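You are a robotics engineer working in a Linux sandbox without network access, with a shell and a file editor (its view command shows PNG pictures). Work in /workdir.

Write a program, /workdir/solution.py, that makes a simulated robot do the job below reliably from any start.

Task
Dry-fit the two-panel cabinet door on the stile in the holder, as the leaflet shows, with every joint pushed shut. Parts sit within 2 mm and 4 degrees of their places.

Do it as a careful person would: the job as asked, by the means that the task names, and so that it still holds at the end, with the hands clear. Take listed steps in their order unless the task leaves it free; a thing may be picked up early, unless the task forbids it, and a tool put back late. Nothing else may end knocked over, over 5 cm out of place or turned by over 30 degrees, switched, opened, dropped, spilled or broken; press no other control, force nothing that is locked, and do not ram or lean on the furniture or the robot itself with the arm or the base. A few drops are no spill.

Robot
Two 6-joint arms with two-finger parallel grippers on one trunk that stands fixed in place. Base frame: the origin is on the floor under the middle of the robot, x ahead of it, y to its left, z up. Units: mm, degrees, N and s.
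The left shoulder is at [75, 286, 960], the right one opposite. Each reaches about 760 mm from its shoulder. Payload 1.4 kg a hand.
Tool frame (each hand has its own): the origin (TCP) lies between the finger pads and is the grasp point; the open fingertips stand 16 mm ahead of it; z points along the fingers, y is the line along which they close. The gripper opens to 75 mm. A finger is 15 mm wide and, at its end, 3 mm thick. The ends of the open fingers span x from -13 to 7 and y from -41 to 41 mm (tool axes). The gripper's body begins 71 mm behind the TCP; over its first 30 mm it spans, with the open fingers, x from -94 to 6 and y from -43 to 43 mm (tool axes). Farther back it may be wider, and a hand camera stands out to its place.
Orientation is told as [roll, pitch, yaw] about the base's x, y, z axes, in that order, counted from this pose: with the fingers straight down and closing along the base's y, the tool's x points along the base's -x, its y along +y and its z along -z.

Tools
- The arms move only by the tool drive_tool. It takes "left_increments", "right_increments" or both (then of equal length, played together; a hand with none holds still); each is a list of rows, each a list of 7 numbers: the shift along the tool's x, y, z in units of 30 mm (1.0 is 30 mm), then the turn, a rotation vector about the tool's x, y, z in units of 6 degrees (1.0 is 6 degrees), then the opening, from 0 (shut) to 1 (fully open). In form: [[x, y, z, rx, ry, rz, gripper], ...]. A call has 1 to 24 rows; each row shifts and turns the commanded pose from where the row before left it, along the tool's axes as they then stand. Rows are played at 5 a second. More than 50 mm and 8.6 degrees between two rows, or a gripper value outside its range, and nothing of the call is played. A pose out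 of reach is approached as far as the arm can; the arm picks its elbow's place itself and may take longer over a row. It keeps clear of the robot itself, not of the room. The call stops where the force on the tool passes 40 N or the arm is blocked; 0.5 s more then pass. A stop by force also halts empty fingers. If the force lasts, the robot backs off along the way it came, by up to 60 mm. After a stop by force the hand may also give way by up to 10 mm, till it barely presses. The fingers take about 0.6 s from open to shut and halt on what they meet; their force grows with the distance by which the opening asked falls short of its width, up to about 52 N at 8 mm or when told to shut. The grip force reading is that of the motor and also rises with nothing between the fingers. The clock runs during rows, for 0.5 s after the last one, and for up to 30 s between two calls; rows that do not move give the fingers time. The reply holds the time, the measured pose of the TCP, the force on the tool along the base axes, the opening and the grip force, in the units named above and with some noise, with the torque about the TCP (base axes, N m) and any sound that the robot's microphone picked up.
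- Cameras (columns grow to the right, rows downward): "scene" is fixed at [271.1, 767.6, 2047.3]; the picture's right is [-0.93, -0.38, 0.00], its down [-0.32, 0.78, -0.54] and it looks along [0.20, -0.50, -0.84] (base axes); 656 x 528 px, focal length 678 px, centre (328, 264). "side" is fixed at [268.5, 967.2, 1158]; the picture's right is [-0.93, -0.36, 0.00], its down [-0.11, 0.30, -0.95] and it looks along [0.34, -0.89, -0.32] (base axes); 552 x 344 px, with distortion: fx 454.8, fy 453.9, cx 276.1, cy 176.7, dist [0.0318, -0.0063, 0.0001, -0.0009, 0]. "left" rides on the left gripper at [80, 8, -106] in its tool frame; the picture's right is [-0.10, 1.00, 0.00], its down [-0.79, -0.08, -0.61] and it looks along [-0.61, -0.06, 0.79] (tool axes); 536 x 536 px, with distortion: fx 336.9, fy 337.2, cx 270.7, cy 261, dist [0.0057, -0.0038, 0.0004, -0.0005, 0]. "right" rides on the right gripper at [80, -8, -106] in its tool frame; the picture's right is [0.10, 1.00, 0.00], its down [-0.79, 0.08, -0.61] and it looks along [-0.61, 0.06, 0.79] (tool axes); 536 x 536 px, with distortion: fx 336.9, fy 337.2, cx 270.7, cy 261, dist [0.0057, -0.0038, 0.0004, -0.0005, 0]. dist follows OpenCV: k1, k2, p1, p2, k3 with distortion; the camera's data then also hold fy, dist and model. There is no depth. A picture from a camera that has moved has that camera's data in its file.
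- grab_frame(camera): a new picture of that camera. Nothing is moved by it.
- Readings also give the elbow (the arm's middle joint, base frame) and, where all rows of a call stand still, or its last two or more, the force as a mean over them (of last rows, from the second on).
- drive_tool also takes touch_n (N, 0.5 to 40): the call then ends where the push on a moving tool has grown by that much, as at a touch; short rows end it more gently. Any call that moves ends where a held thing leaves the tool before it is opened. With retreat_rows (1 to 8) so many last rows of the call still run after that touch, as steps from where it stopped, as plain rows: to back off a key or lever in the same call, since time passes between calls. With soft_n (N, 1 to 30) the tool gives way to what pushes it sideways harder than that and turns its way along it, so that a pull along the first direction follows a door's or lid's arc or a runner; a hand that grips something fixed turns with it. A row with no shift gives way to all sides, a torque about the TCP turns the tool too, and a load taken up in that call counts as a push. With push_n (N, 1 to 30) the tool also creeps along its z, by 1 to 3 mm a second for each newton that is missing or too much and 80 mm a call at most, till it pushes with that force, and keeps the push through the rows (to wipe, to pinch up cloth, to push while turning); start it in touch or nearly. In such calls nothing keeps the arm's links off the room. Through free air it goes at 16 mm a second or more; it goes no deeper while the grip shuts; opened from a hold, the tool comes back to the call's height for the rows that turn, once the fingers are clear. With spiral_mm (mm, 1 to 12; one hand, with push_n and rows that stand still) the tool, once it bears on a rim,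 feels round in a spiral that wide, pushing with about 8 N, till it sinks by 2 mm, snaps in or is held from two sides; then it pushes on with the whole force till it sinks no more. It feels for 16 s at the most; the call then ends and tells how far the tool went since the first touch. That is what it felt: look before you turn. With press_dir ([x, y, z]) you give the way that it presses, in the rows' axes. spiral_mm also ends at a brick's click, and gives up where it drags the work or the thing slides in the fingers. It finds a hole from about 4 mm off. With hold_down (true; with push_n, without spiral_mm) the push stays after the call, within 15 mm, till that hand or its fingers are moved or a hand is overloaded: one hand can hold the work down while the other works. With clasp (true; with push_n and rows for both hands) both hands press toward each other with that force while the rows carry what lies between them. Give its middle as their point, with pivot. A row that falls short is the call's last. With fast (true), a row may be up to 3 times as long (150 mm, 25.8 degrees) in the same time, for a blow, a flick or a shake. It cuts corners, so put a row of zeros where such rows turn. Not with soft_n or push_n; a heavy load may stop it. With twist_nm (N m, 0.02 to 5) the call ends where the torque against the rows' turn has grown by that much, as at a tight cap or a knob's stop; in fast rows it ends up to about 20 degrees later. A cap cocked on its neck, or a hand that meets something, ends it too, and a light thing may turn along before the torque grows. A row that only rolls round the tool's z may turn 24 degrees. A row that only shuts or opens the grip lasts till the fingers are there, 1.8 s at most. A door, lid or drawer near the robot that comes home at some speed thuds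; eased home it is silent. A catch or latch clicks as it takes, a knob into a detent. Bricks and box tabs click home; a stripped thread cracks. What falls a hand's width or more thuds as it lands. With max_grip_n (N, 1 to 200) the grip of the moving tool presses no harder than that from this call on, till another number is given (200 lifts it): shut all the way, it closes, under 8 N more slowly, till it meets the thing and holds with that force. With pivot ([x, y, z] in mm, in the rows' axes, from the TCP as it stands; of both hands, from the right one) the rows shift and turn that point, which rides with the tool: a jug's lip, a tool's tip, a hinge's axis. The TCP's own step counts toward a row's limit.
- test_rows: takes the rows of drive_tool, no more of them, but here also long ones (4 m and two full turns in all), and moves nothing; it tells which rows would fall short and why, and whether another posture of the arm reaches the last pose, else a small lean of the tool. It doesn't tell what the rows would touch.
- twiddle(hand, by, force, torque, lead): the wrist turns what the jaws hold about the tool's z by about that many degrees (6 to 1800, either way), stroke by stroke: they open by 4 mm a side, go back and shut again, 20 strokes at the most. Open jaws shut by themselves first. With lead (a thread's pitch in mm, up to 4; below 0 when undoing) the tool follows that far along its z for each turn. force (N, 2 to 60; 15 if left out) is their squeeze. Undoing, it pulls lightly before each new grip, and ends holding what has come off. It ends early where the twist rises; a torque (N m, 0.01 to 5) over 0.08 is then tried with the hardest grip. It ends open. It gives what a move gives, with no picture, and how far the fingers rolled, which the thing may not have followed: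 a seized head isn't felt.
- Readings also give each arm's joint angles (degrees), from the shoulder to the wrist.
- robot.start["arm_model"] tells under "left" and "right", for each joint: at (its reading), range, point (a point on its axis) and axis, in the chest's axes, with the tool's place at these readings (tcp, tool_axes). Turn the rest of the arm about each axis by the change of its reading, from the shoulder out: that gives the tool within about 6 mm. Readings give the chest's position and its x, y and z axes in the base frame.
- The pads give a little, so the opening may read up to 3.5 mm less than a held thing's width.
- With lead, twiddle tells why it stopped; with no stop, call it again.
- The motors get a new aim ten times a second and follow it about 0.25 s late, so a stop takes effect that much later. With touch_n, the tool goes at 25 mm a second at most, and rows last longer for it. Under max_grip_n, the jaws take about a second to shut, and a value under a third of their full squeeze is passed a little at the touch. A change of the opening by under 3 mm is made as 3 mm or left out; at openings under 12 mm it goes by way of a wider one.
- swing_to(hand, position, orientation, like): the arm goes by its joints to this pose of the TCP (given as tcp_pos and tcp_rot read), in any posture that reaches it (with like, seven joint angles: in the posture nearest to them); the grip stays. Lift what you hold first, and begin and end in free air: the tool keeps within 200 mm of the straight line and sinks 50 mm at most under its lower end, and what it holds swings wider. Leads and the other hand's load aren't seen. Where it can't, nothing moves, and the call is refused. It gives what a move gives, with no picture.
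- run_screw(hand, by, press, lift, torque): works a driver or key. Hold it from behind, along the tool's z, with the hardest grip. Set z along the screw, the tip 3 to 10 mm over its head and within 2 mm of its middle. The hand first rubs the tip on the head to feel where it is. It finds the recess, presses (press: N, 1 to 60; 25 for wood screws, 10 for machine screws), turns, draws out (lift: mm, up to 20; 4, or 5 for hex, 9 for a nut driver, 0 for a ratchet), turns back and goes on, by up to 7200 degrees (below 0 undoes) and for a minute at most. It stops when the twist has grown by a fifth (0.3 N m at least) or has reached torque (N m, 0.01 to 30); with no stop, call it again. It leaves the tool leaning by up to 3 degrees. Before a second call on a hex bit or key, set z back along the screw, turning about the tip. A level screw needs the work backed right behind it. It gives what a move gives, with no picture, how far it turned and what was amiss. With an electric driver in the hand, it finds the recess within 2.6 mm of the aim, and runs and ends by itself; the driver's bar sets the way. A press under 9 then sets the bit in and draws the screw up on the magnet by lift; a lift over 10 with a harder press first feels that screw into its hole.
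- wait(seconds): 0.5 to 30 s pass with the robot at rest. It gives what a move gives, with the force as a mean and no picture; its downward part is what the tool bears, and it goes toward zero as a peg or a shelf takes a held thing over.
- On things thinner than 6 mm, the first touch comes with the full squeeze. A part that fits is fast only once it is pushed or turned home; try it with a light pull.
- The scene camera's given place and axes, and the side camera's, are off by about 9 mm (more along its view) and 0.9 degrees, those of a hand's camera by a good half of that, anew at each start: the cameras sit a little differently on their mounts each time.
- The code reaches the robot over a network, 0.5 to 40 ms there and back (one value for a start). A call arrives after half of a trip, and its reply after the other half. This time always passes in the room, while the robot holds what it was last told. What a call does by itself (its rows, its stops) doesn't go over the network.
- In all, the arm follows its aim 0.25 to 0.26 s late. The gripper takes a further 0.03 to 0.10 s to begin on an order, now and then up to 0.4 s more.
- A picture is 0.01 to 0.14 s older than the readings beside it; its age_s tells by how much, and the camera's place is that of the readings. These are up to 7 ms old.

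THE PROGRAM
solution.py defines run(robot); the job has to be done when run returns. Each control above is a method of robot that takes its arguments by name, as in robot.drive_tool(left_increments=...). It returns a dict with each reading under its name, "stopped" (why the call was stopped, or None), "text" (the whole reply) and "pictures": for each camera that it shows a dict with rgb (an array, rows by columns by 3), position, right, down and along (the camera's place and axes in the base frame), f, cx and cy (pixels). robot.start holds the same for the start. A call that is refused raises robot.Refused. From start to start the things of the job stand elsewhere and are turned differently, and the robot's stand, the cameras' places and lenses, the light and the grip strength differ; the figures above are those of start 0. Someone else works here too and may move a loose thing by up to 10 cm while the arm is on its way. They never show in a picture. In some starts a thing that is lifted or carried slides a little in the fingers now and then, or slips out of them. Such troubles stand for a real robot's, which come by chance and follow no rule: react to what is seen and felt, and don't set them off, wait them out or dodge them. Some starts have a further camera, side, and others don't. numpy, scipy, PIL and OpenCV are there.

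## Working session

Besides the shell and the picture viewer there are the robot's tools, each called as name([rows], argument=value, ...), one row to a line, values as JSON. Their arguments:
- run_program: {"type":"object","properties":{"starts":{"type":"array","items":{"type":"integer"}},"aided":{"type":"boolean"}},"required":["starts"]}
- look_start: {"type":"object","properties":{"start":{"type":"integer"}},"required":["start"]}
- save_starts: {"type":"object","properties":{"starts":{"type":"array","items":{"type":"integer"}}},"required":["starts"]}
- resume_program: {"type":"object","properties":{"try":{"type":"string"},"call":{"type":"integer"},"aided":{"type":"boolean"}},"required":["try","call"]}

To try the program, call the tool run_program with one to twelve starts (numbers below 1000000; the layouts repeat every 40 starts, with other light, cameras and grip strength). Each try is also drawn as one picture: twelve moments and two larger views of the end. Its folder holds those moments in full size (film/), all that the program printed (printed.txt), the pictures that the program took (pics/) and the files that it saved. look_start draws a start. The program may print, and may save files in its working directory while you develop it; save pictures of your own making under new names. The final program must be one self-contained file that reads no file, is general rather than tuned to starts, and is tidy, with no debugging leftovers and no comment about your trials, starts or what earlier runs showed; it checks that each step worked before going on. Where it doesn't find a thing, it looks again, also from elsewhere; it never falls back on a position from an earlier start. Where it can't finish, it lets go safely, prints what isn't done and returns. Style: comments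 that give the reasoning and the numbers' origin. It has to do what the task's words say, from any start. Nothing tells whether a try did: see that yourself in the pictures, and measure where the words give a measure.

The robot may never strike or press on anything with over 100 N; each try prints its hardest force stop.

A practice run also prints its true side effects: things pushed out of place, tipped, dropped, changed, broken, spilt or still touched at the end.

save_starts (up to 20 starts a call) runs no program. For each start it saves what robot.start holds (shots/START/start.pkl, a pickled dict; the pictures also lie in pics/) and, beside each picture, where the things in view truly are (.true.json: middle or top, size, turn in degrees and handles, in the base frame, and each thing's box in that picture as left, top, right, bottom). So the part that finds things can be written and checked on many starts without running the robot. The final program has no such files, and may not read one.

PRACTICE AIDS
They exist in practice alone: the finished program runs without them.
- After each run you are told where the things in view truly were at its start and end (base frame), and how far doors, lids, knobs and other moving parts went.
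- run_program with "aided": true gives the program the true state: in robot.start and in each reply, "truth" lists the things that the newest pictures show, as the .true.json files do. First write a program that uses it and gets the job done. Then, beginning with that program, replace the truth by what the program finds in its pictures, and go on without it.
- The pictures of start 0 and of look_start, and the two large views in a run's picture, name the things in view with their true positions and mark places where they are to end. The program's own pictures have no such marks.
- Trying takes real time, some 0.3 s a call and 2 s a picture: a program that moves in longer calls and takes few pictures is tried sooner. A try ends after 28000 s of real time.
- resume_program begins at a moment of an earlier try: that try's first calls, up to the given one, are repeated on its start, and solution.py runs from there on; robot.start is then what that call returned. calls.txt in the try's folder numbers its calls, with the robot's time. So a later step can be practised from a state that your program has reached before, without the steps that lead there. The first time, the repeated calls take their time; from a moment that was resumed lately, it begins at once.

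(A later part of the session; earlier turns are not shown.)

View /workdir/dev/mos0.png

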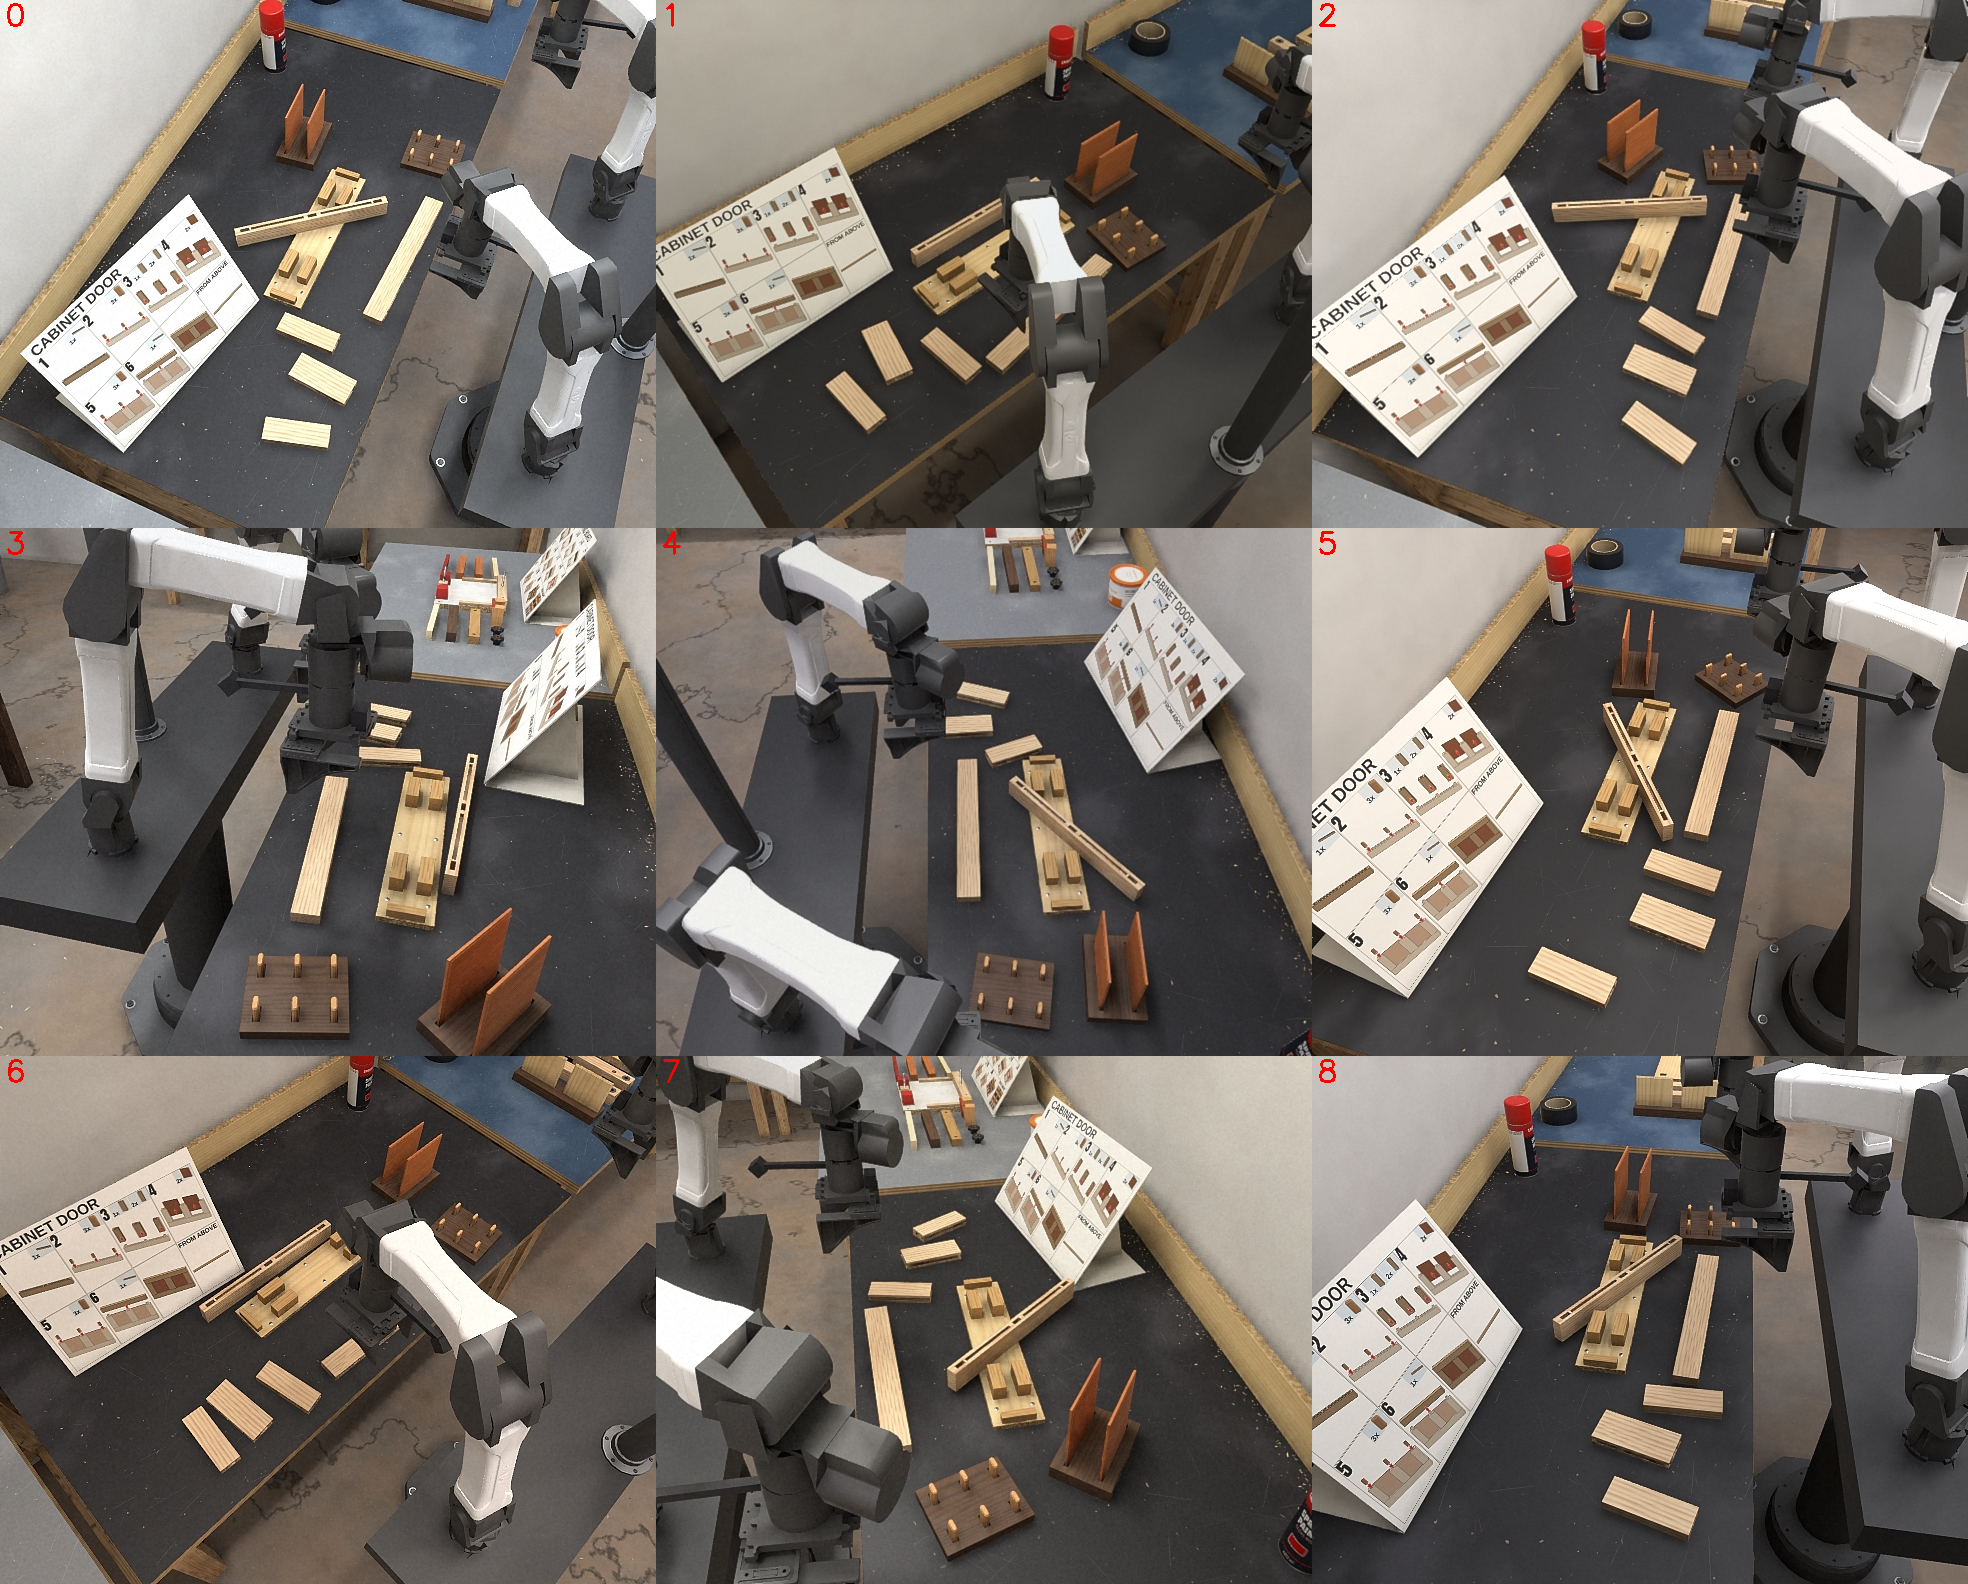

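save_starts(starts=[20,21,22,23,24,25,26,27,28,29,30,31,32,33,34,35,36,37,38,39])

```text
shots/20: start.pkl, pics/000_scene.true.json, pics/000_right.true.json, pics/000_left.true.json, pics/000_side.true.json
shots/21: start.pkl, pics/000_scene.true.json, pics/000_right.true.json, pics/000_left.true.json, pics/000_side.true.json
shots/22: start.pkl, pics/000_scene.true.json, pics/000_right.true.json, pics/000_left.true.json, pics/000_side.true.json
shots/23: start.pkl, pics/000_scene.true.json, pics/000_right.true.json, pics/000_left.true.json, pics/000_side.true.json
shots/24: start.pkl, pics/000_scene.true.json, pics/000_right.true.json, pics/000_left.true.json, pics/000_side.true.json
shots/25: start.pkl, pics/000_scene.true.json, pics/000_right.true.json, pics/000_left.true.json, pics/000_side.true.json
shots/26: start.pkl, pics/000_scene.true.json, pics/000_right.true.json, pics/000_left.true.json, pics/000_side.true.json
shots/27: start.pkl, pics/000_scene.true.json, pics/000_right.true.json, pics/000_left.true.json, pics/000_side.true.json
shots/28: start.pkl, pics/000_scene.true.json, pics/000_right.true.json, pics/000_left.true.json, pics/000_side.true.json
shots/29: start.pkl, pics/000_scene.true.json, pics/000_right.true.json, pics/000_left.true.json, pics/000_side.true.json
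shots/30: start.pkl, pics/000_scene.true.json, pics/000_right.true.json, pics/000_left.true.json, pics/000_side.true.json
shots/31: start.pkl, pics/000_scene.true.json, pics/000_right.true.json, pics/000_left.true.json, pics/000_side.true.json
shots/32: start.pkl, pics/000_scene.true.json, pics/000_right.true.json, pics/000_left.true.json, pics/000_side.true.json
shots/33: start.pkl, pics/000_scene.true.json, pics/000_right.true.json, pics/000_left.true.json, pics/000_side.true.json
shots/34: start.pkl, pics/000_scene.true.json, pics/000_right.true.json, pics/000_left.true.json, pics/000_side.true.json
shots/35: start.pkl, pics/000_scene.true.json, pics/000_right.true.json, pics/000_left.true.json, pics/000_side.true.json
shots/36: start.pkl, pics/000_scene.true.json, pics/000_right.true.json, pics/000_left.true.json, pics/000_side.true.json
shots/37: start.pkl, pics/000_scene.true.json, pics/000_right.true.json, pics/000_left.true.json, pics/000_side.true.json
shots/38: start.pkl, pics/000_scene.true.json, pics/000_right.true.json, pics/000_left.true.json, pics/000_side.true.json
shots/39: start.pkl, pics/000_scene.true.json, pics/000_right.true.json, pics/000_left.true.json, pics/000_side.true.json
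```

```bash
cd /workdir; python3 - <<'E'
import cv2,pickle,numpy as np
d=pickle.load(open(f'/workdir/shots/8/start.pkl','rb'))['pictures']
ims=[]
for s in range(20):
    d=pickle.load(open(f'/workdir/shots/{s}/start.pkl','rb'))['pictures']
    im=d['side']['rgb'][:,:,::-1].copy(); im=cv2.resize(im,(414,258));cv2.putText(im,str(s),(5,25),0,1,(0,0,255),2); ims.append(im)
cv2.imwrite(f'/workdir/dev/mos_side.png',np.vstack([np.hstack(ims[i:i+4]) for i in range(0,20,4)]))
E
```

```text
(no output)
```

View /workdir/dev/mos_side.png

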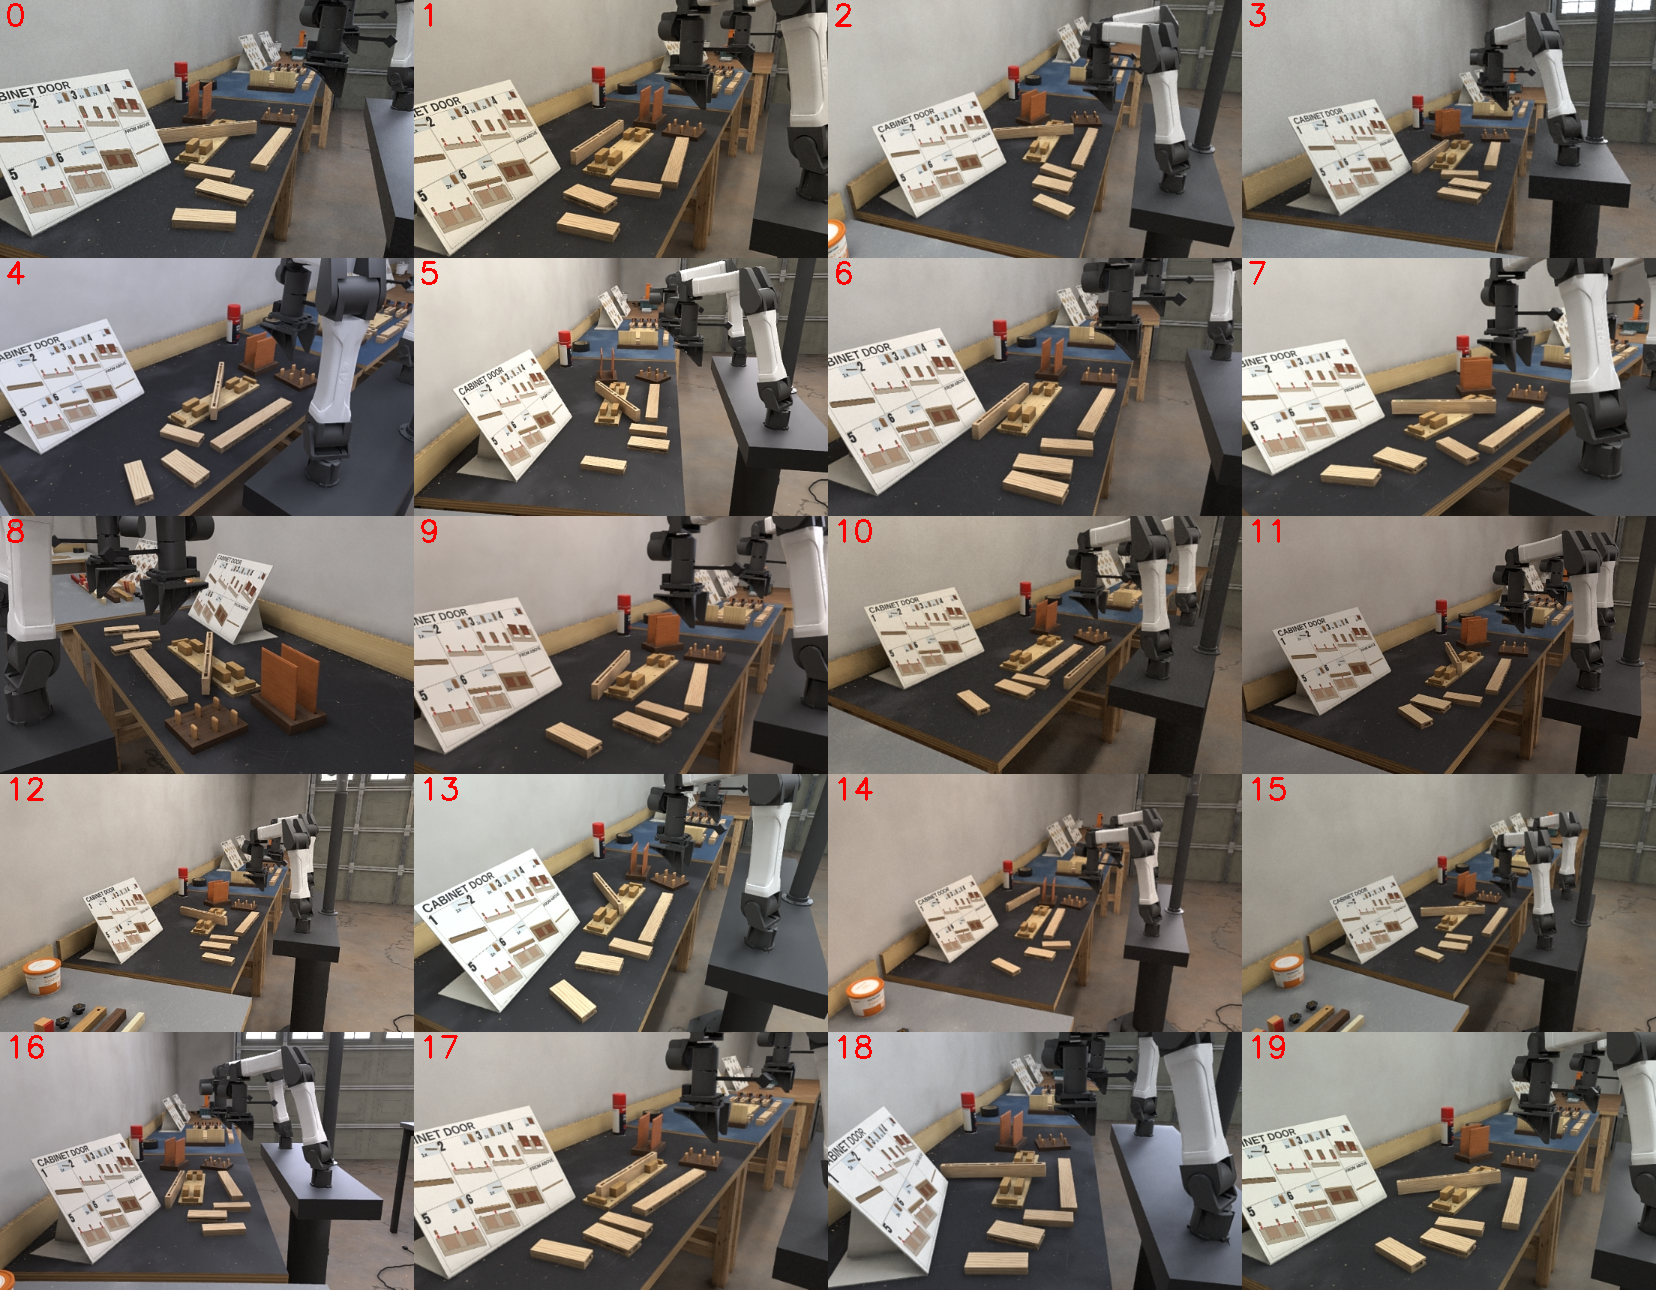

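```bash
cd /workdir; cat > dev/common.py <<'E'
import json,pickle,sys,glob,os
import numpy as np
def load(s):
    return pickle.load(open(f'/workdir/shots/{s}/start.pkl','rb'))
def truth(s):
    th={}
    for f in glob.glob(f'/workdir/shots/{s}/pics/*.true.json'):
        for t in json.load(open(f))['things']:
            th[(t['name'],tuple(t['centre']))]=t
    return [th[k] for k in sorted(th)]
E
python3 - <<'E'
import sys; sys.path.insert(0,'/workdir/dev')
from common import *
names=set()
for s in range(20,40):
    T=truth(s); d=load(s)
    o=[]
    for t in T:
        names.add(t['name'])
        if t['name'] in('beech tenon','panel stand'): continue
        c=t['centre']
        o.append(f"{t['name'].split()[-1][:2]}({c[0]:.0f},{c[1]:.0f}{',%.0f'%c[2] if 'stile' in t['name'] else ''})y{t['yaw']:.0f}"+(f"t{t['tilt']}" if 'stile' in t['name'] else ''))
    print(s,'S' if 'side' in d['pictures'] else '-',' '.join(o))
print(names)
import cv2
ims=[]
for s,q in ((6,None),(13,None),(17,None)):
    im=load(s)['pictures']['side']['rgb'][:,:,::-1]
    ims.append(cv2.resize(im[80:330,0:240],None,fx=2.7,fy=2.7,interpolation=cv2.INTER_CUBIC))
cv2.imwrite('/workdir/dev/leaf.png',np.hstack(ims))
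E
```

```text
20 S pa(664,-301)y-125 pa(710,-333)y-125 st(412,-78,750)y-86t90 st(547,-60,774)y-90t0 ra(401,155)y-84 ra(434,405)y-86 bl(413,-361)y-72 ra(450,266)y-80
21 S pa(613,-290)y-92 pa(669,-292)y-92 st(355,11,762)y-94t0 st(441,-5,750)y-84t90 ra(433,489)y-105 ra(543,281)y-89 bl(496,-278)y-89 ra(547,372)y-93
22 S pa(591,-379)y-56 pa(637,-348)y-56 st(324,-91,750)y-92t90 st(503,-84,774)y45t0 ra(321,141)y-88 ra(321,330)y-79 bl(365,-405)y-116 ra(365,227)y-87
23 S pa(629,-396)y-73 pa(682,-379)y-73 st(400,-65,750)y-100t90 st(640,-93,762)y-98t0 ra(417,200)y-108 ra(442,408)y-96 bl(390,-343)y-74 ra(467,289)y-89
24 S pa(579,-248)y-92 pa(635,-250)y-92 st(410,26,750)y-95t90 st(639,70,774)y-158t0 ra(531,287)y-90 ra(561,515)y-68 bl(459,-303)y-98 ra(460,365)y-82
25 S pa(646,-312)y-63 pa(696,-286)y-63 st(419,37,750)y-89t90 st(677,176,750)y-93t90 ra(505,281)y-77 ra(538,508)y-84 bl(502,-283)y-97 ra(545,384)y-96
26 S pa(610,-417)y-62 pa(659,-390)y-62 st(372,-107,750)y-93t90 st(618,-56,773)y-171t3 ra(370,137)y-103 ra(538,342)y-83 bl(375,-394)y-96 ra(418,225)y-91
27 S pa(656,-185)y-89 pa(712,-184)y-89 st(382,59,750)y-92t90 st(629,268,750)y-70t90 ra(362,335)y-91 ra(372,524)y-78 bl(438,-228)y-74 ra(443,435)y-85
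28 S pa(630,-397)y-125 pa(676,-429)y-125 st(443,-57,750)y-90t90 st(667,-120,750)y75t90 ra(411,392)y-111 ra(420,193)y-89 bl(391,-405)y-120 ra(472,267)y-93
29 S pa(583,-378)y-92 pa(639,-379)y-92 st(392,-88,750)y-83t90 st(611,37,762)y90t0 ra(459,191)y-74 ra(558,379)y-94 bl(417,-416)y-104 ra(379,280)y-85
30 S pa(666,-387)y-95 pa(721,-392)y-95 st(384,-90,750)y-97t90 st(639,-158,772)y-171t3 ra(414,144)y-94 ra(497,354)y-116 bl(480,-393)y-97 ra(434,222)y-88
31 S pa(656,-357)y-57 pa(703,-327)y-57 st(431,-43,750)y-87t90 st(635,-34,762)y83t0 ra(422,188)y-88 ra(541,426)y-90 bl(405,-356)y-81 ra(456,266)y-100
32 S pa(620,-440)y-81 pa(675,-431)y-81 st(427,-153,750)y-95t90 st(503,-145,759)y-85t63 ra(518,142)y-89 ra(538,326)y-74 bl(440,-428)y-94 ra(533,231)y-92
33 S pa(567,-420)y-103 pa(621,-433)y-103 st(378,-56,750)y-102t90 st(629,-37,762)y88t0 ra(440,371)y-72 ra(457,190)y-94 bl(423,-355)y-57 ra(367,276)y-89
34 S pa(581,-335)y-58 pa(628,-305)y-58 st(438,46,750)y-89t90 st(631,14,750)y-95t90 ra(484,294)y-86 ra(546,493)y-83 bl(421,-292)y-69 ra(429,378)y-98
35 S pa(672,-321)y-77 pa(727,-309)y-77 st(490,-25,750)y-109t90 st(647,-10,774)y-90t0 ra(515,221)y-75 ra(531,430)y-69 bl(535,-364)y-70 ra(517,330)y-94
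36 S pa(697,-314)y-77 pa(751,-301)y-77 st(488,-104,750)y-83t90 st(597,-110,774)y-90t0 ra(424,133)y-83 ra(479,326)y-65 bl(429,-382)y-86 ra(510,212)y-90
37 S pa(665,-288)y-70 pa(718,-269)y-70 st(462,46,750)y-90t90 st(558,81,762)y85t0 ra(504,326)y-83 ra(573,542)y-113 bl(519,-251)y-113 ra(583,428)y-81
38 S pa(729,-288)y-88 pa(785,-286)y-88 st(449,53,750)y-84t90 st(700,250,762)y119t0 ra(495,497)y-55 ra(502,276)y-89 bl(510,-248)y-56 ra(485,371)y-97
39 S pa(634,-325)y-81 pa(689,-316)y-81 st(411,-31,750)y-92t90 st(651,-27,771)y-160t3 ra(503,244)y-77 ra(541,445)y-122 bl(459,-310)y-66 ra(420,333)y-90
{'panel stand', 'beech tenon', 'narrow rail', 'tenon block', 'door stile', 'wide rail', 'door panel'}
```

View /workdir/dev/leaf.png

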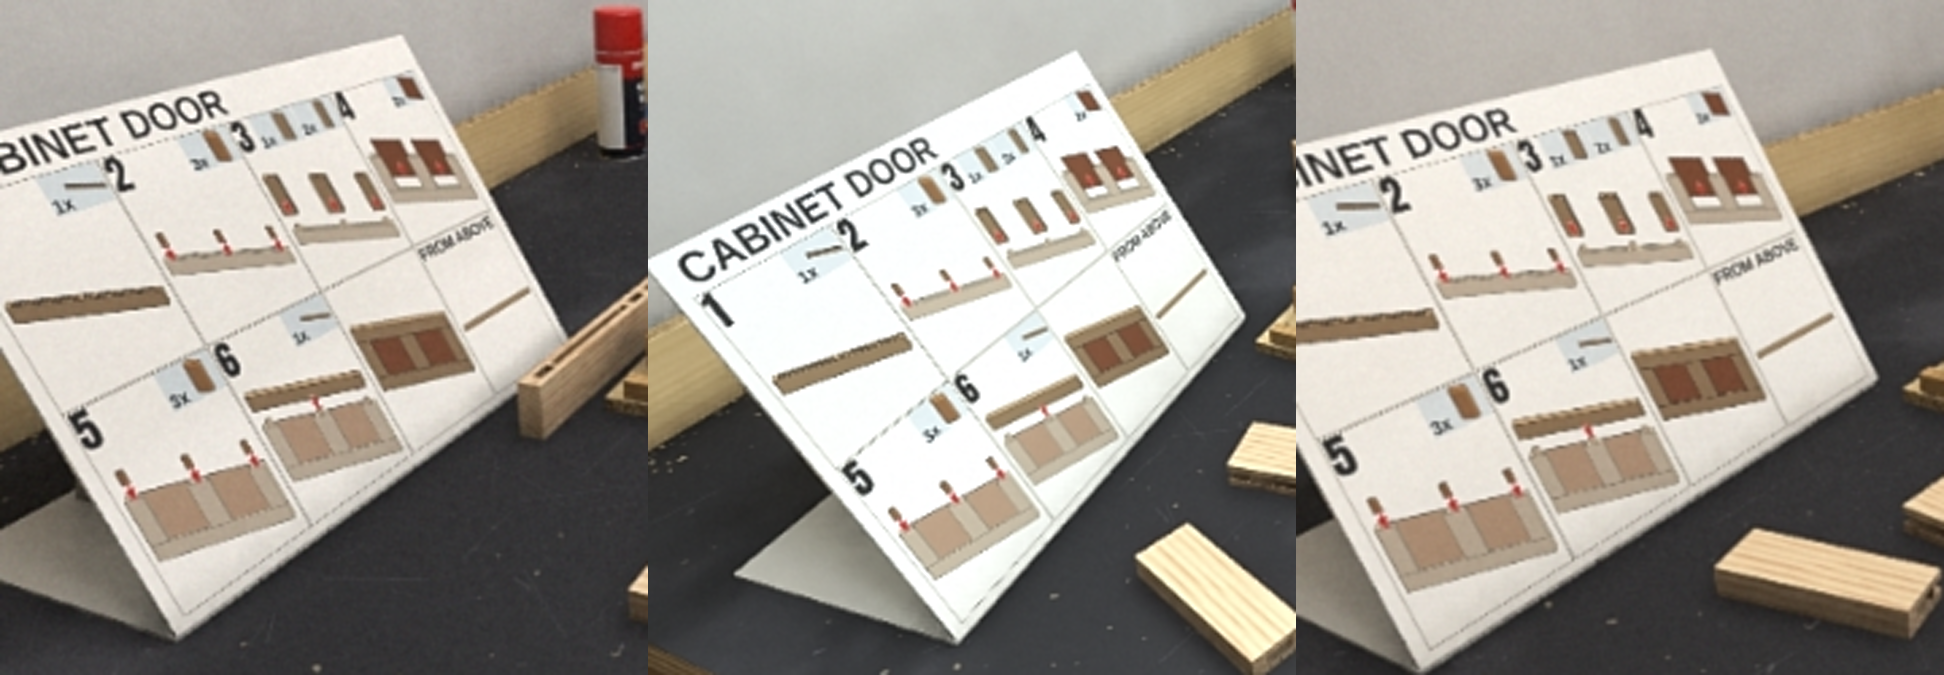

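```bash
cd /workdir; python3 - <<'E'
import sys; sys.path.insert(0,'/workdir/dev')
from common import *
import cv2
ims=[]
for s in (10,14,21,25,27,28,32,34,38):
    im=load(s)['pictures']['scene']['rgb'][:,:,::-1].copy(); cv2.putText(im,str(s),(5,25),0,1,(0,0,255),2); ims.append(im)
cv2.imwrite(f'/workdir/dev/mos1.png',np.vstack([np.hstack(ims[i:i+3]) for i in (0,3,6)]))
E
```

```text
(no output)
```

View /workdir/dev/mos1.png

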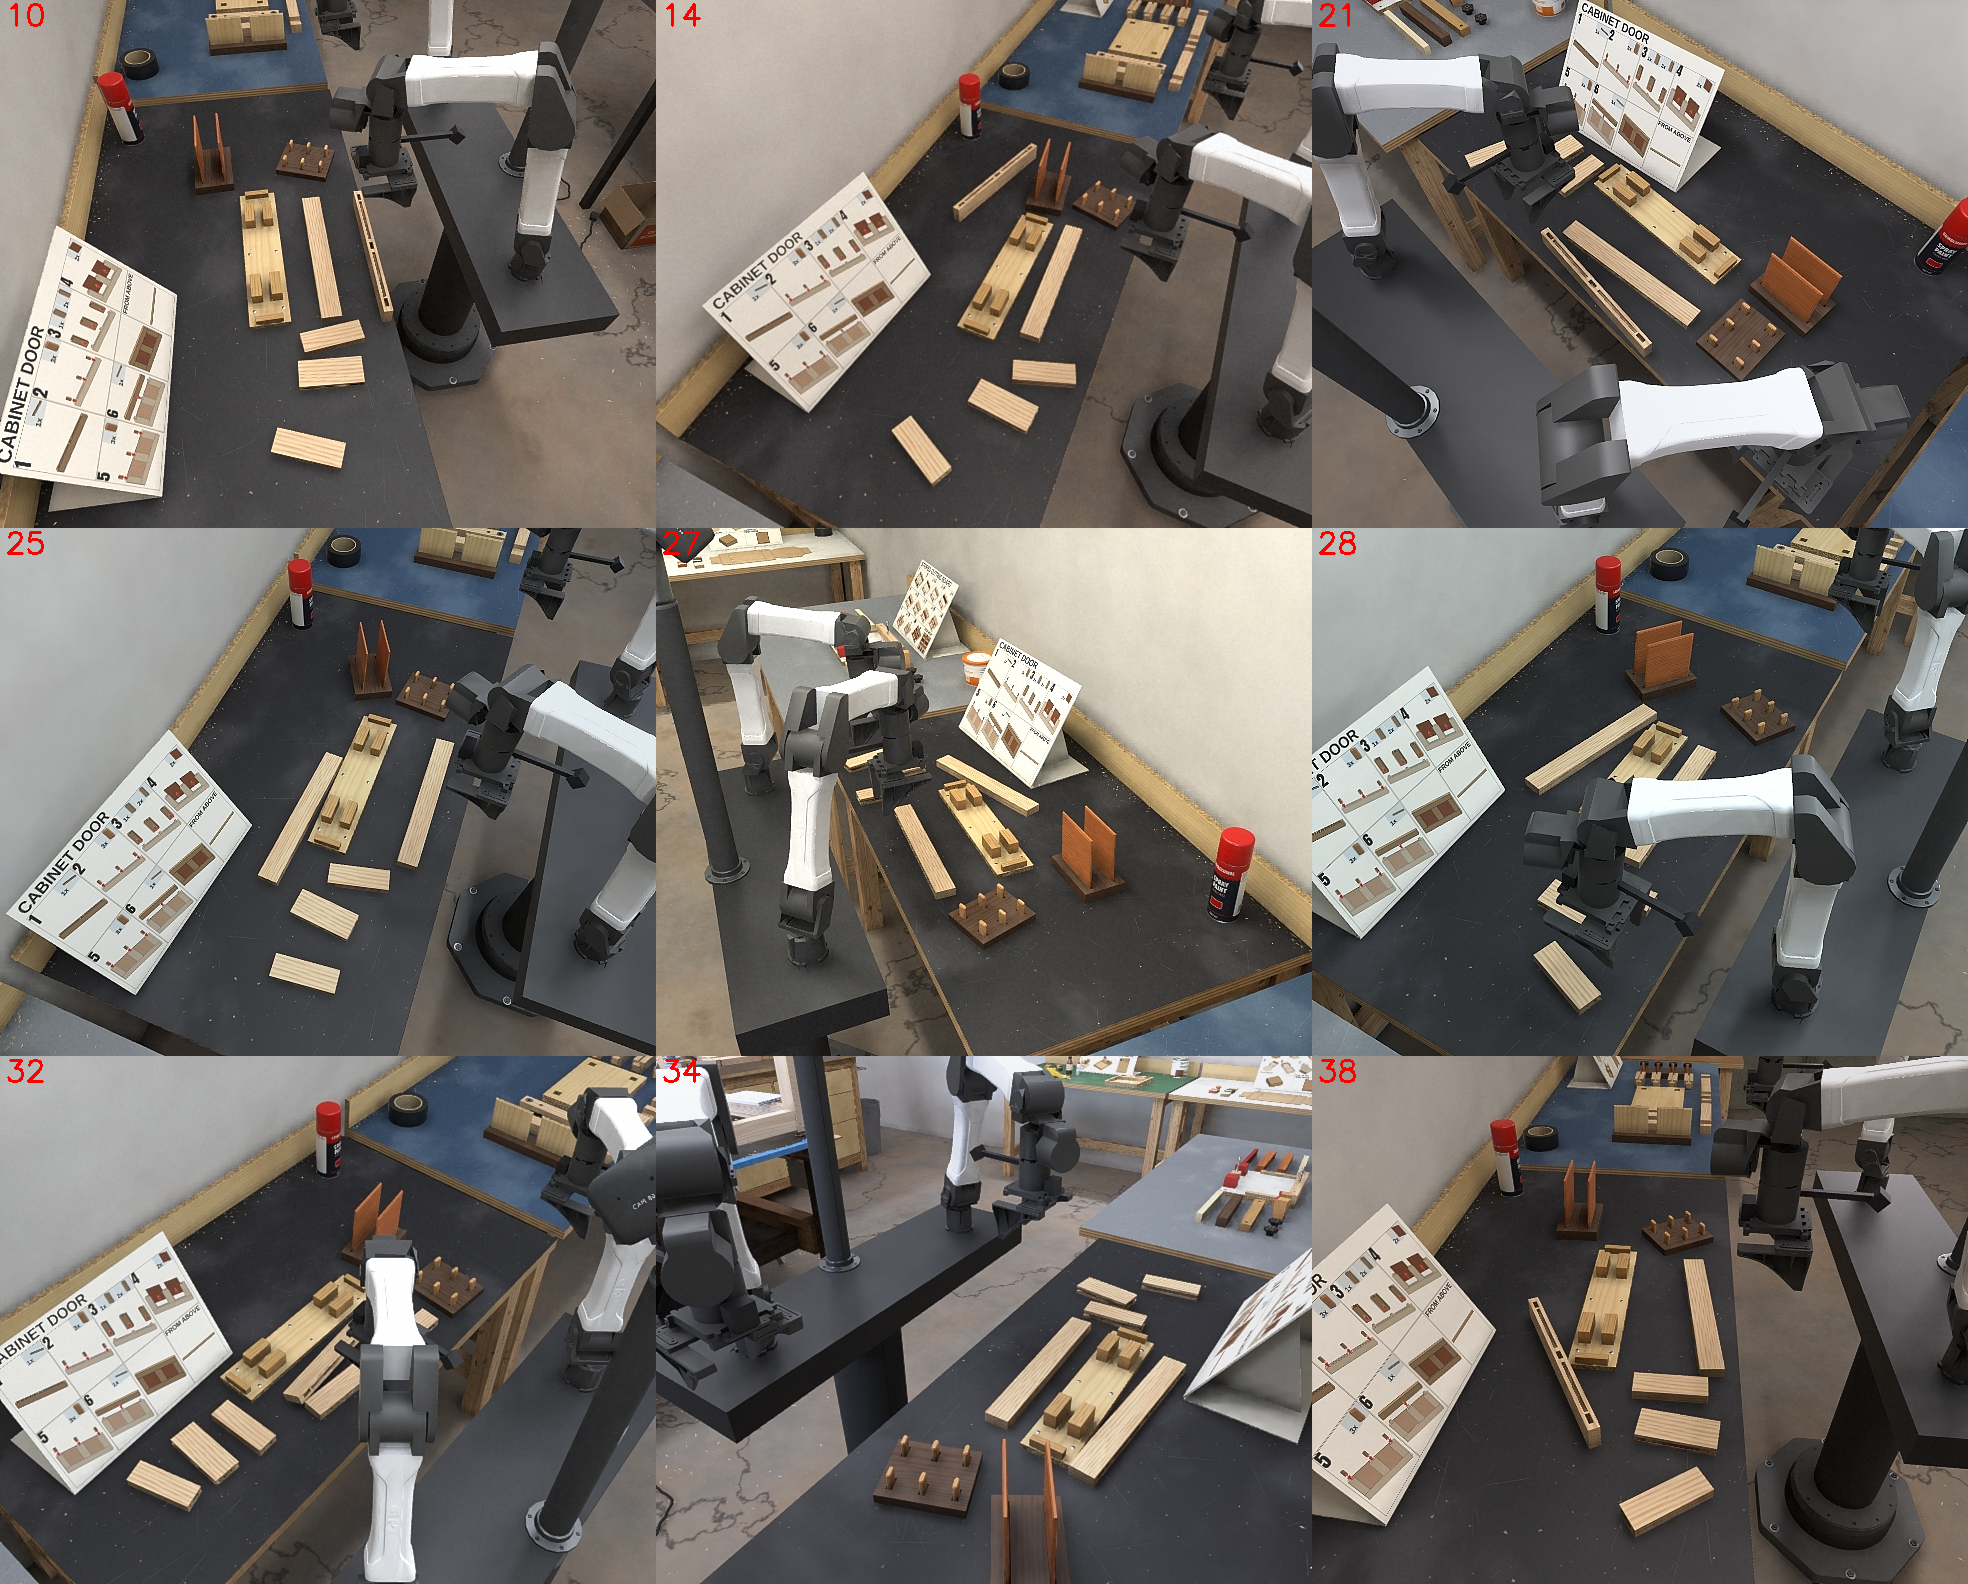

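```bash
cd /workdir; cat > dev/kin.py <<'E'
import numpy as np
from scipy.spatial.transform import Rotation as Rot
D=np.pi/180
DOWN=np.diag([-1.,1.,-1.])
def rx(a): c,s=np.cos(a*D),np.sin(a*D); return np.array([[1,0,0],[0,c,-s],[0,s,c]])
def ry(a): c,s=np.cos(a*D),np.sin(a*D); return np.array([[c,0,s],[0,1,0],[-s,0,c]])
def rz(a): c,s=np.cos(a*D),np.sin(a*D); return np.array([[c,-s,0],[s,c,0],[0,0,1]])
def rpy2R(r): return rz(r[2])@ry(r[1])@rx(r[0])@DOWN
def R2rpy(R): return Rot.from_matrix(R@DOWN).as_euler('xyz',degrees=True)
def pose(R,p):
    T=np.eye(4);T[:3,:3]=R;T[:3,3]=p;return T
SG={'left':1,'right':-1}
L2,L3,O3,L4,L5,OX=264.,245.,60.,74.2,166.,44.
def fk(h,q):
    s=SG[h]; q1,q2,q3,q4,q5,q6=q
    R=rz(-s*q1); p=np.array([60,300.*s,960])+R@[20,0,0]
    R=R@ry(q2); p=p+R@[0,0,L2]
    R=R@ry(q3); p=p+R@[-O3,0,L3]
    R=R@ry(q4); p=p+R@[0,0,L4]
    R=R@rx(-s*(q5-90))@rz(-s*q6); p=p+R@[OX,0,L5]
    return pose(R,p)
def ik(h,T):
    s=SG[h]; R=T[:3,:3]; w=T[:3,3]-R@[OX,0,L5]-[60,300.*s,960]
    az=np.arctan2(w[1],w[0])/D
    M=rz(-az)@R
    a5=-np.arcsin(np.clip(M[1,2],-1,1))/D
    p=np.arctan2(M[0,2],M[2,2])/D
    if p<-60:p+=360
    a6=np.arctan2(M[1,0],M[1,1])/D
    r=np.hypot(w[0],w[1])-20-L4*np.sin(p*D); z=w[2]-L4*np.cos(p*D)
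    F=np.hypot(L3,O3); d=np.hypot(r,z)
    c=(d*d-L2*L2-F*F)/(2*L2*F)
    e=np.arccos(np.clip(c,-1,1))
    q2=(np.arctan2(r,z)-np.arctan2(F*np.sin(e),L2+F*np.cos(e)))/D
    q3=e/D+np.arctan2(O3,L3)/D
    return np.array([-s*az,q2,q3,p-q2-q3,90-s*a5,-s*a6]),L2+F-d
LO=np.array([-148,-88,2,-88,2,-118.]);HI=np.array([173,118,175,88,178,118.])
def margin(h,T):
    q,m=ik(h,T); return min((q-LO).min(),(HI-q).min()),m
E
python3 - <<'E'
import sys; sys.path.insert(0,'/workdir/dev')
from common import *; from kin import *
np.set_printoptions(precision=2,suppress=True)
for s in range(6):
    d=load(s)
    for h in SG:
        q=np.delete(d['arm_model'][h]['at'],2); T=fk(h,q)
        print(h,T[:3,3]-d[h+'_tcp_pos'],R2rpy(T[:3,:3])-d[h+'_tcp_rot'],ik(h,T)[0]-q)
for s in range(40):
    o=[]
    for t in truth(s):
        if t['name']=='door panel':
            n=np.array([-np.sin(t['yaw']*D),np.cos(t['yaw']*D)]); o.append(round(abs(n@(np.array(t['centre'][:2])-[60,-300]))))
    print(s,o,end='; ')
E
```

```text
left [ 0.02 -0.05  0.1 ] [ 0.   -0.02  0.05] [ 0. -0.  0.  0.  0.  0.]
right [ 0.16 -0.   -0.03] [-0.02 -0.01  0.05] [ 0. -0. -0.  0.  0.  0.]
left [-0.02  0.02  0.16] [ 0.05 -0.04  0.05] [-0. -0.  0. -0.  0. -0.]
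right [0.22 0.11 0.21] [0.01 0.01 0.07] [-0.  0. -0.  0.  0. -0.]
left [-0.07 -0.01  0.16] [-0.05 -0.03 -0.03] [ 0.  0. -0.  0.  0. -0.]
right [0.08 0.07 0.07] [0.01 0.04 0.01] [-0. -0.  0. -0.  0. -0.]
left [-0.04  0.31  0.22] [0.05 0.04 0.03] [ 0. -0.  0.  0.  0.  0.]
right [0.07 0.15 0.11] [0.   0.01 0.01] [-0. -0.  0.  0.  0. -0.]
left [ 0.09 -0.06 -0.03] [ 0.   -0.01 -0.  ] [ 0. -0.  0. -0.  0.  0.]
right [-0.01  0.05  0.33] [-0.03  0.01 -0.01] [-0. -0.  0.  0.  0. -0.]
left [-0.09  0.1   0.24] [0.03 0.05 0.04] [-0. -0.  0.  0.  0. -0.]
right [ 0.03  0.19 -0.04] [0.02 0.04 0.03] [ 0. -0.  0. -0.  0.  0.]
0 [697, 754]; 1 [527, 583]; 2 [558, 613]; 3 [471, 527]; 4 [509, 565]; 5 [563, 619]; 6 [601, 657]; 7 [428, 484]; 8 [483, 539]; 9 [456, 511]; 10 [618, 674]; 11 [469, 524]; 12 [452, 509]; 13 [503, 558]; 14 [570, 626]; 15 [608, 664]; 16 [515, 572]; 17 [657, 712]; 18 [508, 564]; 19 [592, 648]; 20 [495, 551]; 21 [552, 608]; 22 [396, 452]; 23 [516, 572]; 24 [517, 573]; 25 [517, 573]; 26 [431, 487]; 27 [598, 654]; 28 [523, 579]; 29 [525, 581]; 30 [611, 667]; 31 [469, 525]; 32 [531, 587]; 33 [521, 577]; 34 [423, 479]; 35 [592, 648]; 36 [618, 673]; 37 [573, 629]; 38 [669, 725]; 39 [563, 619]; 
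```

```bash
cd /workdir; cat > dev/ex1.py <<'E'
import os,pickle,time
np.set_printoptions(precision=1,suppress=True)
def tool(pitch,az=0,spin=0): return rz(az)@ry(-pitch)@DOWN@rz(spin)
def meas(r,h): return pose(rpy2R(r[h+'_tcp_rot']),r[h+'_tcp_pos'])
def run(robot):
    print(os.getcwd(),os.listdir('.'),os.path.exists('/workdir/dev'),os.cpu_count())
    log=[]
    def go(h,p,R):
        T=pose(R,p); q,m=ik(h,T)
        t=time.time()
        try: r=robot.swing_to(hand=h,position=list(map(float,p)),orientation=list(map(float,R2rpy(R))))
        except robot.Refused as e:
            print('refused',p,e,q,m); return
        M=meas(r,h)
        print(h,p,'err',M[:3,3]-p,Rot.from_matrix(M[:3,:3]@R.T).as_rotvec(degrees=True),'F',r[h+'_wrist_force'],r['clock'],r['stopped'],round(time.time()-t,1))
        t=time.time()
        g=robot.grab_frame(camera=h); log.append(g); print('  pic',round(time.time()-t,1),list(g.keys()) if len(log)==1 else '')
        return r
    r=go('left',[500,250,900],tool(10))
    print(r['text'])
    go('left',[520,150,900],tool(20))
    go('left',[520,30,920],tool(30,-10))
    go('left',[540,230,850],tool(30,0))
    go('left',[560,300,860],tool(30,-50))
    go('left',[350,130,880],tool(0,0))
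    go('left',[400,420,830],tool(10,0))
    go('left',[400,350,830],tool(30,0))
    go('left',[480,500,830],tool(30,-50))
    go('left',[650,250,1000],tool(85,0))
    go('left',[350,300,1000],tool(20,0))
    go('right',[430,-215,850],tool(10,0))
    go('right',[450,-215,830],tool(40,0))
    go('right',[620,-215,930],tool(40,0))
    go('right',[600,-330,900],tool(40,40))
    go('right',[520,-50,880],tool(25,20))
    go('right',[420,-20,880],tool(10,20))
    for k in range(3):
        r=robot.drive_tool(right_increments=[[0,0,0,0,0,0,1]]*2); print(r['right_tcp_pos'],r['right_tcp_rot'],r['clock'],list(r['pictures']))
    print(r['text'])
    for k in range(8):
        r=robot.drive_tool(right_increments=[[0,1/30,0,0,0,0,1]]); print(r['right_tcp_pos'],r['right_tcp_rot'],r['right_wrist_force'],r['clock'])
    for k in range(8):
        r=robot.drive_tool(right_increments=[[0,-1/30,0,0,0,0,1]]); print(r['right_tcp_pos'],r['right_tcp_rot'],r['right_wrist_force'],r['clock'])
    pickle.dump(log,open('log.pkl','wb'))
E
cat dev/kin.py dev/ex1.py > solution.py
```

```text
(no output)
```

run_program(starts=[10], aided=true)

```text
start 10: the program ran to its end; ended at 34 s after 53 calls; force stops 0; side effects: none; picture: runs/004_start10/film.png
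truly, at the start (base frame, mm): door stile middle [462.0, 114.0, 750.0], turned -91.0 degrees; narrow rail middle [471.0, 339.0, 750.0], turned -84.0 degrees; wide rail middle [487.0, 417.0, 750.0], turned -94.0 degrees; narrow rail middle [552.0, 557.0, 750.0], turned -112.0 degrees; beech tenon middle [418.0, -165.0, 765.0], turned -112.0 degrees; beech tenon middle [393.0, -226.0, 765.0], turned -112.0 degrees; beech tenon middle [465.0, -184.0, 765.0], turned -112.0 degrees; beech tenon middle [440.0, -245.0, 765.0], turned -112.0 degrees; beech tenon middle [511.0, -203.0, 765.0], turned -112.0 degrees; beech tenon middle [486.0, -264.0, 765.0], turned -112.0 degrees; door panel middle [675.0, -217.0, 818.0], turned -88.0 degrees; door panel middle [731.0, -216.0, 818.0], turned -88.0 degrees; door stile middle [343.0, 134.0, 762.0], turned -91.0 degrees; tenon block middle [452.0, -215.0, 749.0], turned -112.0 degrees
truly, at the end (base frame, mm): door stile middle [462.0, 114.0, 750.0], turned -91.0 degrees; narrow rail middle [471.0, 339.0, 750.0], turned -84.0 degrees; wide rail middle [487.0, 417.0, 750.0], turned -94.0 degrees; narrow rail middle [552.0, 557.0, 750.0], turned -112.0 degrees; beech tenon middle [418.0, -165.0, 765.0], turned -112.0 degrees; beech tenon middle [393.0, -226.0, 765.0], turned -112.0 degrees; beech tenon middle [465.0, -184.0, 765.0], turned -112.0 degrees; beech tenon middle [440.0, -245.0, 765.0], turned -112.0 degrees; beech tenon middle [511.0, -203.0, 765.0], turned -112.0 degrees; beech tenon middle [486.0, -264.0, 765.0], turned -112.0 degrees; door panel middle [675.0, -217.0, 818.0], turned -88.0 degrees; door panel middle [731.0, -216.0, 818.0], turned -88.0 degrees; door stile middle [343.0, 134.0, 762.0], turned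 -91.0 degrees; tenon block middle [452.0, -215.0, 749.0], turned -112.0 degrees; panel stand middle [706.0, -216.0, 753.0], turned -88.0 degrees
ht [450, -215, 830] err [ 1.3  0.3 -1.2] [ 0.2  0.2 -0.1] F [3.8, 0.4, 0.3] 15.1 None 0.5
  pic 0.4 
right [620, -215, 930] err [-0.6  1.1  2. ] [-0.1 -0.2  0. ] F [-6.6, -0.5, -1.5] 16.6 None 0.7
  pic 0.5 
right [600, -330, 900] err [ 0.1 -4.7  2. ] [-0.1 -0.1 -0.7] F [-5.7, 0.5, -0.1] 17.6 None 0.5
  pic 0.7 
right [520, -50, 880] err [-1.7  5.2  1.1] [ 0.3 -0.1  0.5] F [6.7, 4.8, 1.8] 18.8 None 0.6
  pic 0.5 
right [420, -20, 880] err [-1.8  0.5 -4. ] [-0.5  0.3  0.1] F [-6.0, -5.5, -2.1] 19.7 None 0.4
  pic 0.4 
[418.1, -19.3, 876.2] [-0.3, -9.5, 20.3] 20.7 []
[418.1, -19.3, 876.3] [-0.3, -9.5, 20.3] 21.6 []
[418.1, -19.3, 876.3] [-0.3, -9.5, 20.3] 22.5 []
clock: 22.5
left_tcp_pos: [349.1, 299.7, 998.7]
left_tcp_rot: [0.0, -19.6, 0.0]
left_wrist_force: [0.4, -0.6, -0.5]
left_mean force: [0.6, -0.07, -0.44]
left_wrist_torque: [0.03, 0.01, 0.04]
left_grip_width: 75.1
left_grip_force: 0.1
left_joint angles: [0.1, -4.7, 0.0, 104.7, 60.4, 90.0, 0.0]
left_elbow: [57.9, 300.0, 1222.8]
right_tcp_pos: [418.1, -19.3, 876.3]
right_tcp_rot: [-0.3, -9.5, 20.3]
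right_wrist_force: [0.3, 0.4, 0.0]
right_mean force: [0.78, 1.31, -0.26]
right_wrist_torque: [0.01, 0.0, 0.01]
right_grip_width: 75.1
right_grip_force: 0.1
right_joint angles: [37.6, 45.3, 0.0, 64.1, 61.5, 93.1, 17.1]
right_elbow: [225.1, -173.0, 1146.1]
right joints allow a turn about the tool's z of: [100.0, -140.0]
chest position: [0.0, -0.1, 960.0]
chest axes: [[1.0, 0.0, 0.0], [0.0, 1.0, 0.0], [0.0, 0.0, 1.0]]
[418.0, -19.2, 877.4] [-0.3, -9.7, 20.2] [1.9, 1.6, -0.2] 23.2
[417.7, -18.8, 877.3] [-0.3, -9.7, 20.2] [-0.6, 0.8, -0.5] 24.0
[417.3, -17.1, 877.7] [-0.2, -9.8, 20.3] [-6.9, -5.4, -1.6] 24.7
[417.7, -17.1, 878.2] [-0.2, -9.9, 20.1] [0.1, -1.1, -0.6] 25.4
[418.7, -16.5, 880.1] [0.0, -10.1, 19.9] [6.8, 6.0, 1.1] 26.1
[418.3, -14.8, 880.7] [0.0, -10.2, 20.0] [4.6, 3.3, 1.5] 26.9
[417.8, -14.7, 880.6] [0.0, -10.1, 20.0] [-2.2, -2.3, -1.2] 27.6
[417.9, -14.8, 880.4] [0.0, -10.1, 20.0] [-2.1, -1.7, 0.5] 28.3
[418.4, -14.7, 881.2] [0.0, -10.2, 20.0] [-2.7, -2.1, -0.7] 29.1
[418.6, -14.7, 880.8] [0.0, -10.2, 20.0] [0.7, 0.5, 0.9] 29.8
[419.1, -15.3, 880.9] [0.0, -10.2, 19.9] [-0.3, 0.7, 0.5] 30.5
[418.9, -17.3, 878.6] [-0.1, -10.0, 19.8] [7.5, 6.5, 0.6] 31.2
[418.2, -16.8, 877.9] [-0.1, -9.9, 19.9] [1.3, 1.1, 0.4] 32.0
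[418.3, -16.9, 878.0] [-0.1, -9.9, 19.9] [0.8, 1.7, 0.1] 32.7
[418.4, -17.4, 878.1] [-0.1, -9.9, 20.0] [0.0, 1.3, -0.4] 33.4
[418.6, -18.9, 877.7] [-0.2, -9.8, 20.0] [2.7, 1.5, -0.1] 34.2
```

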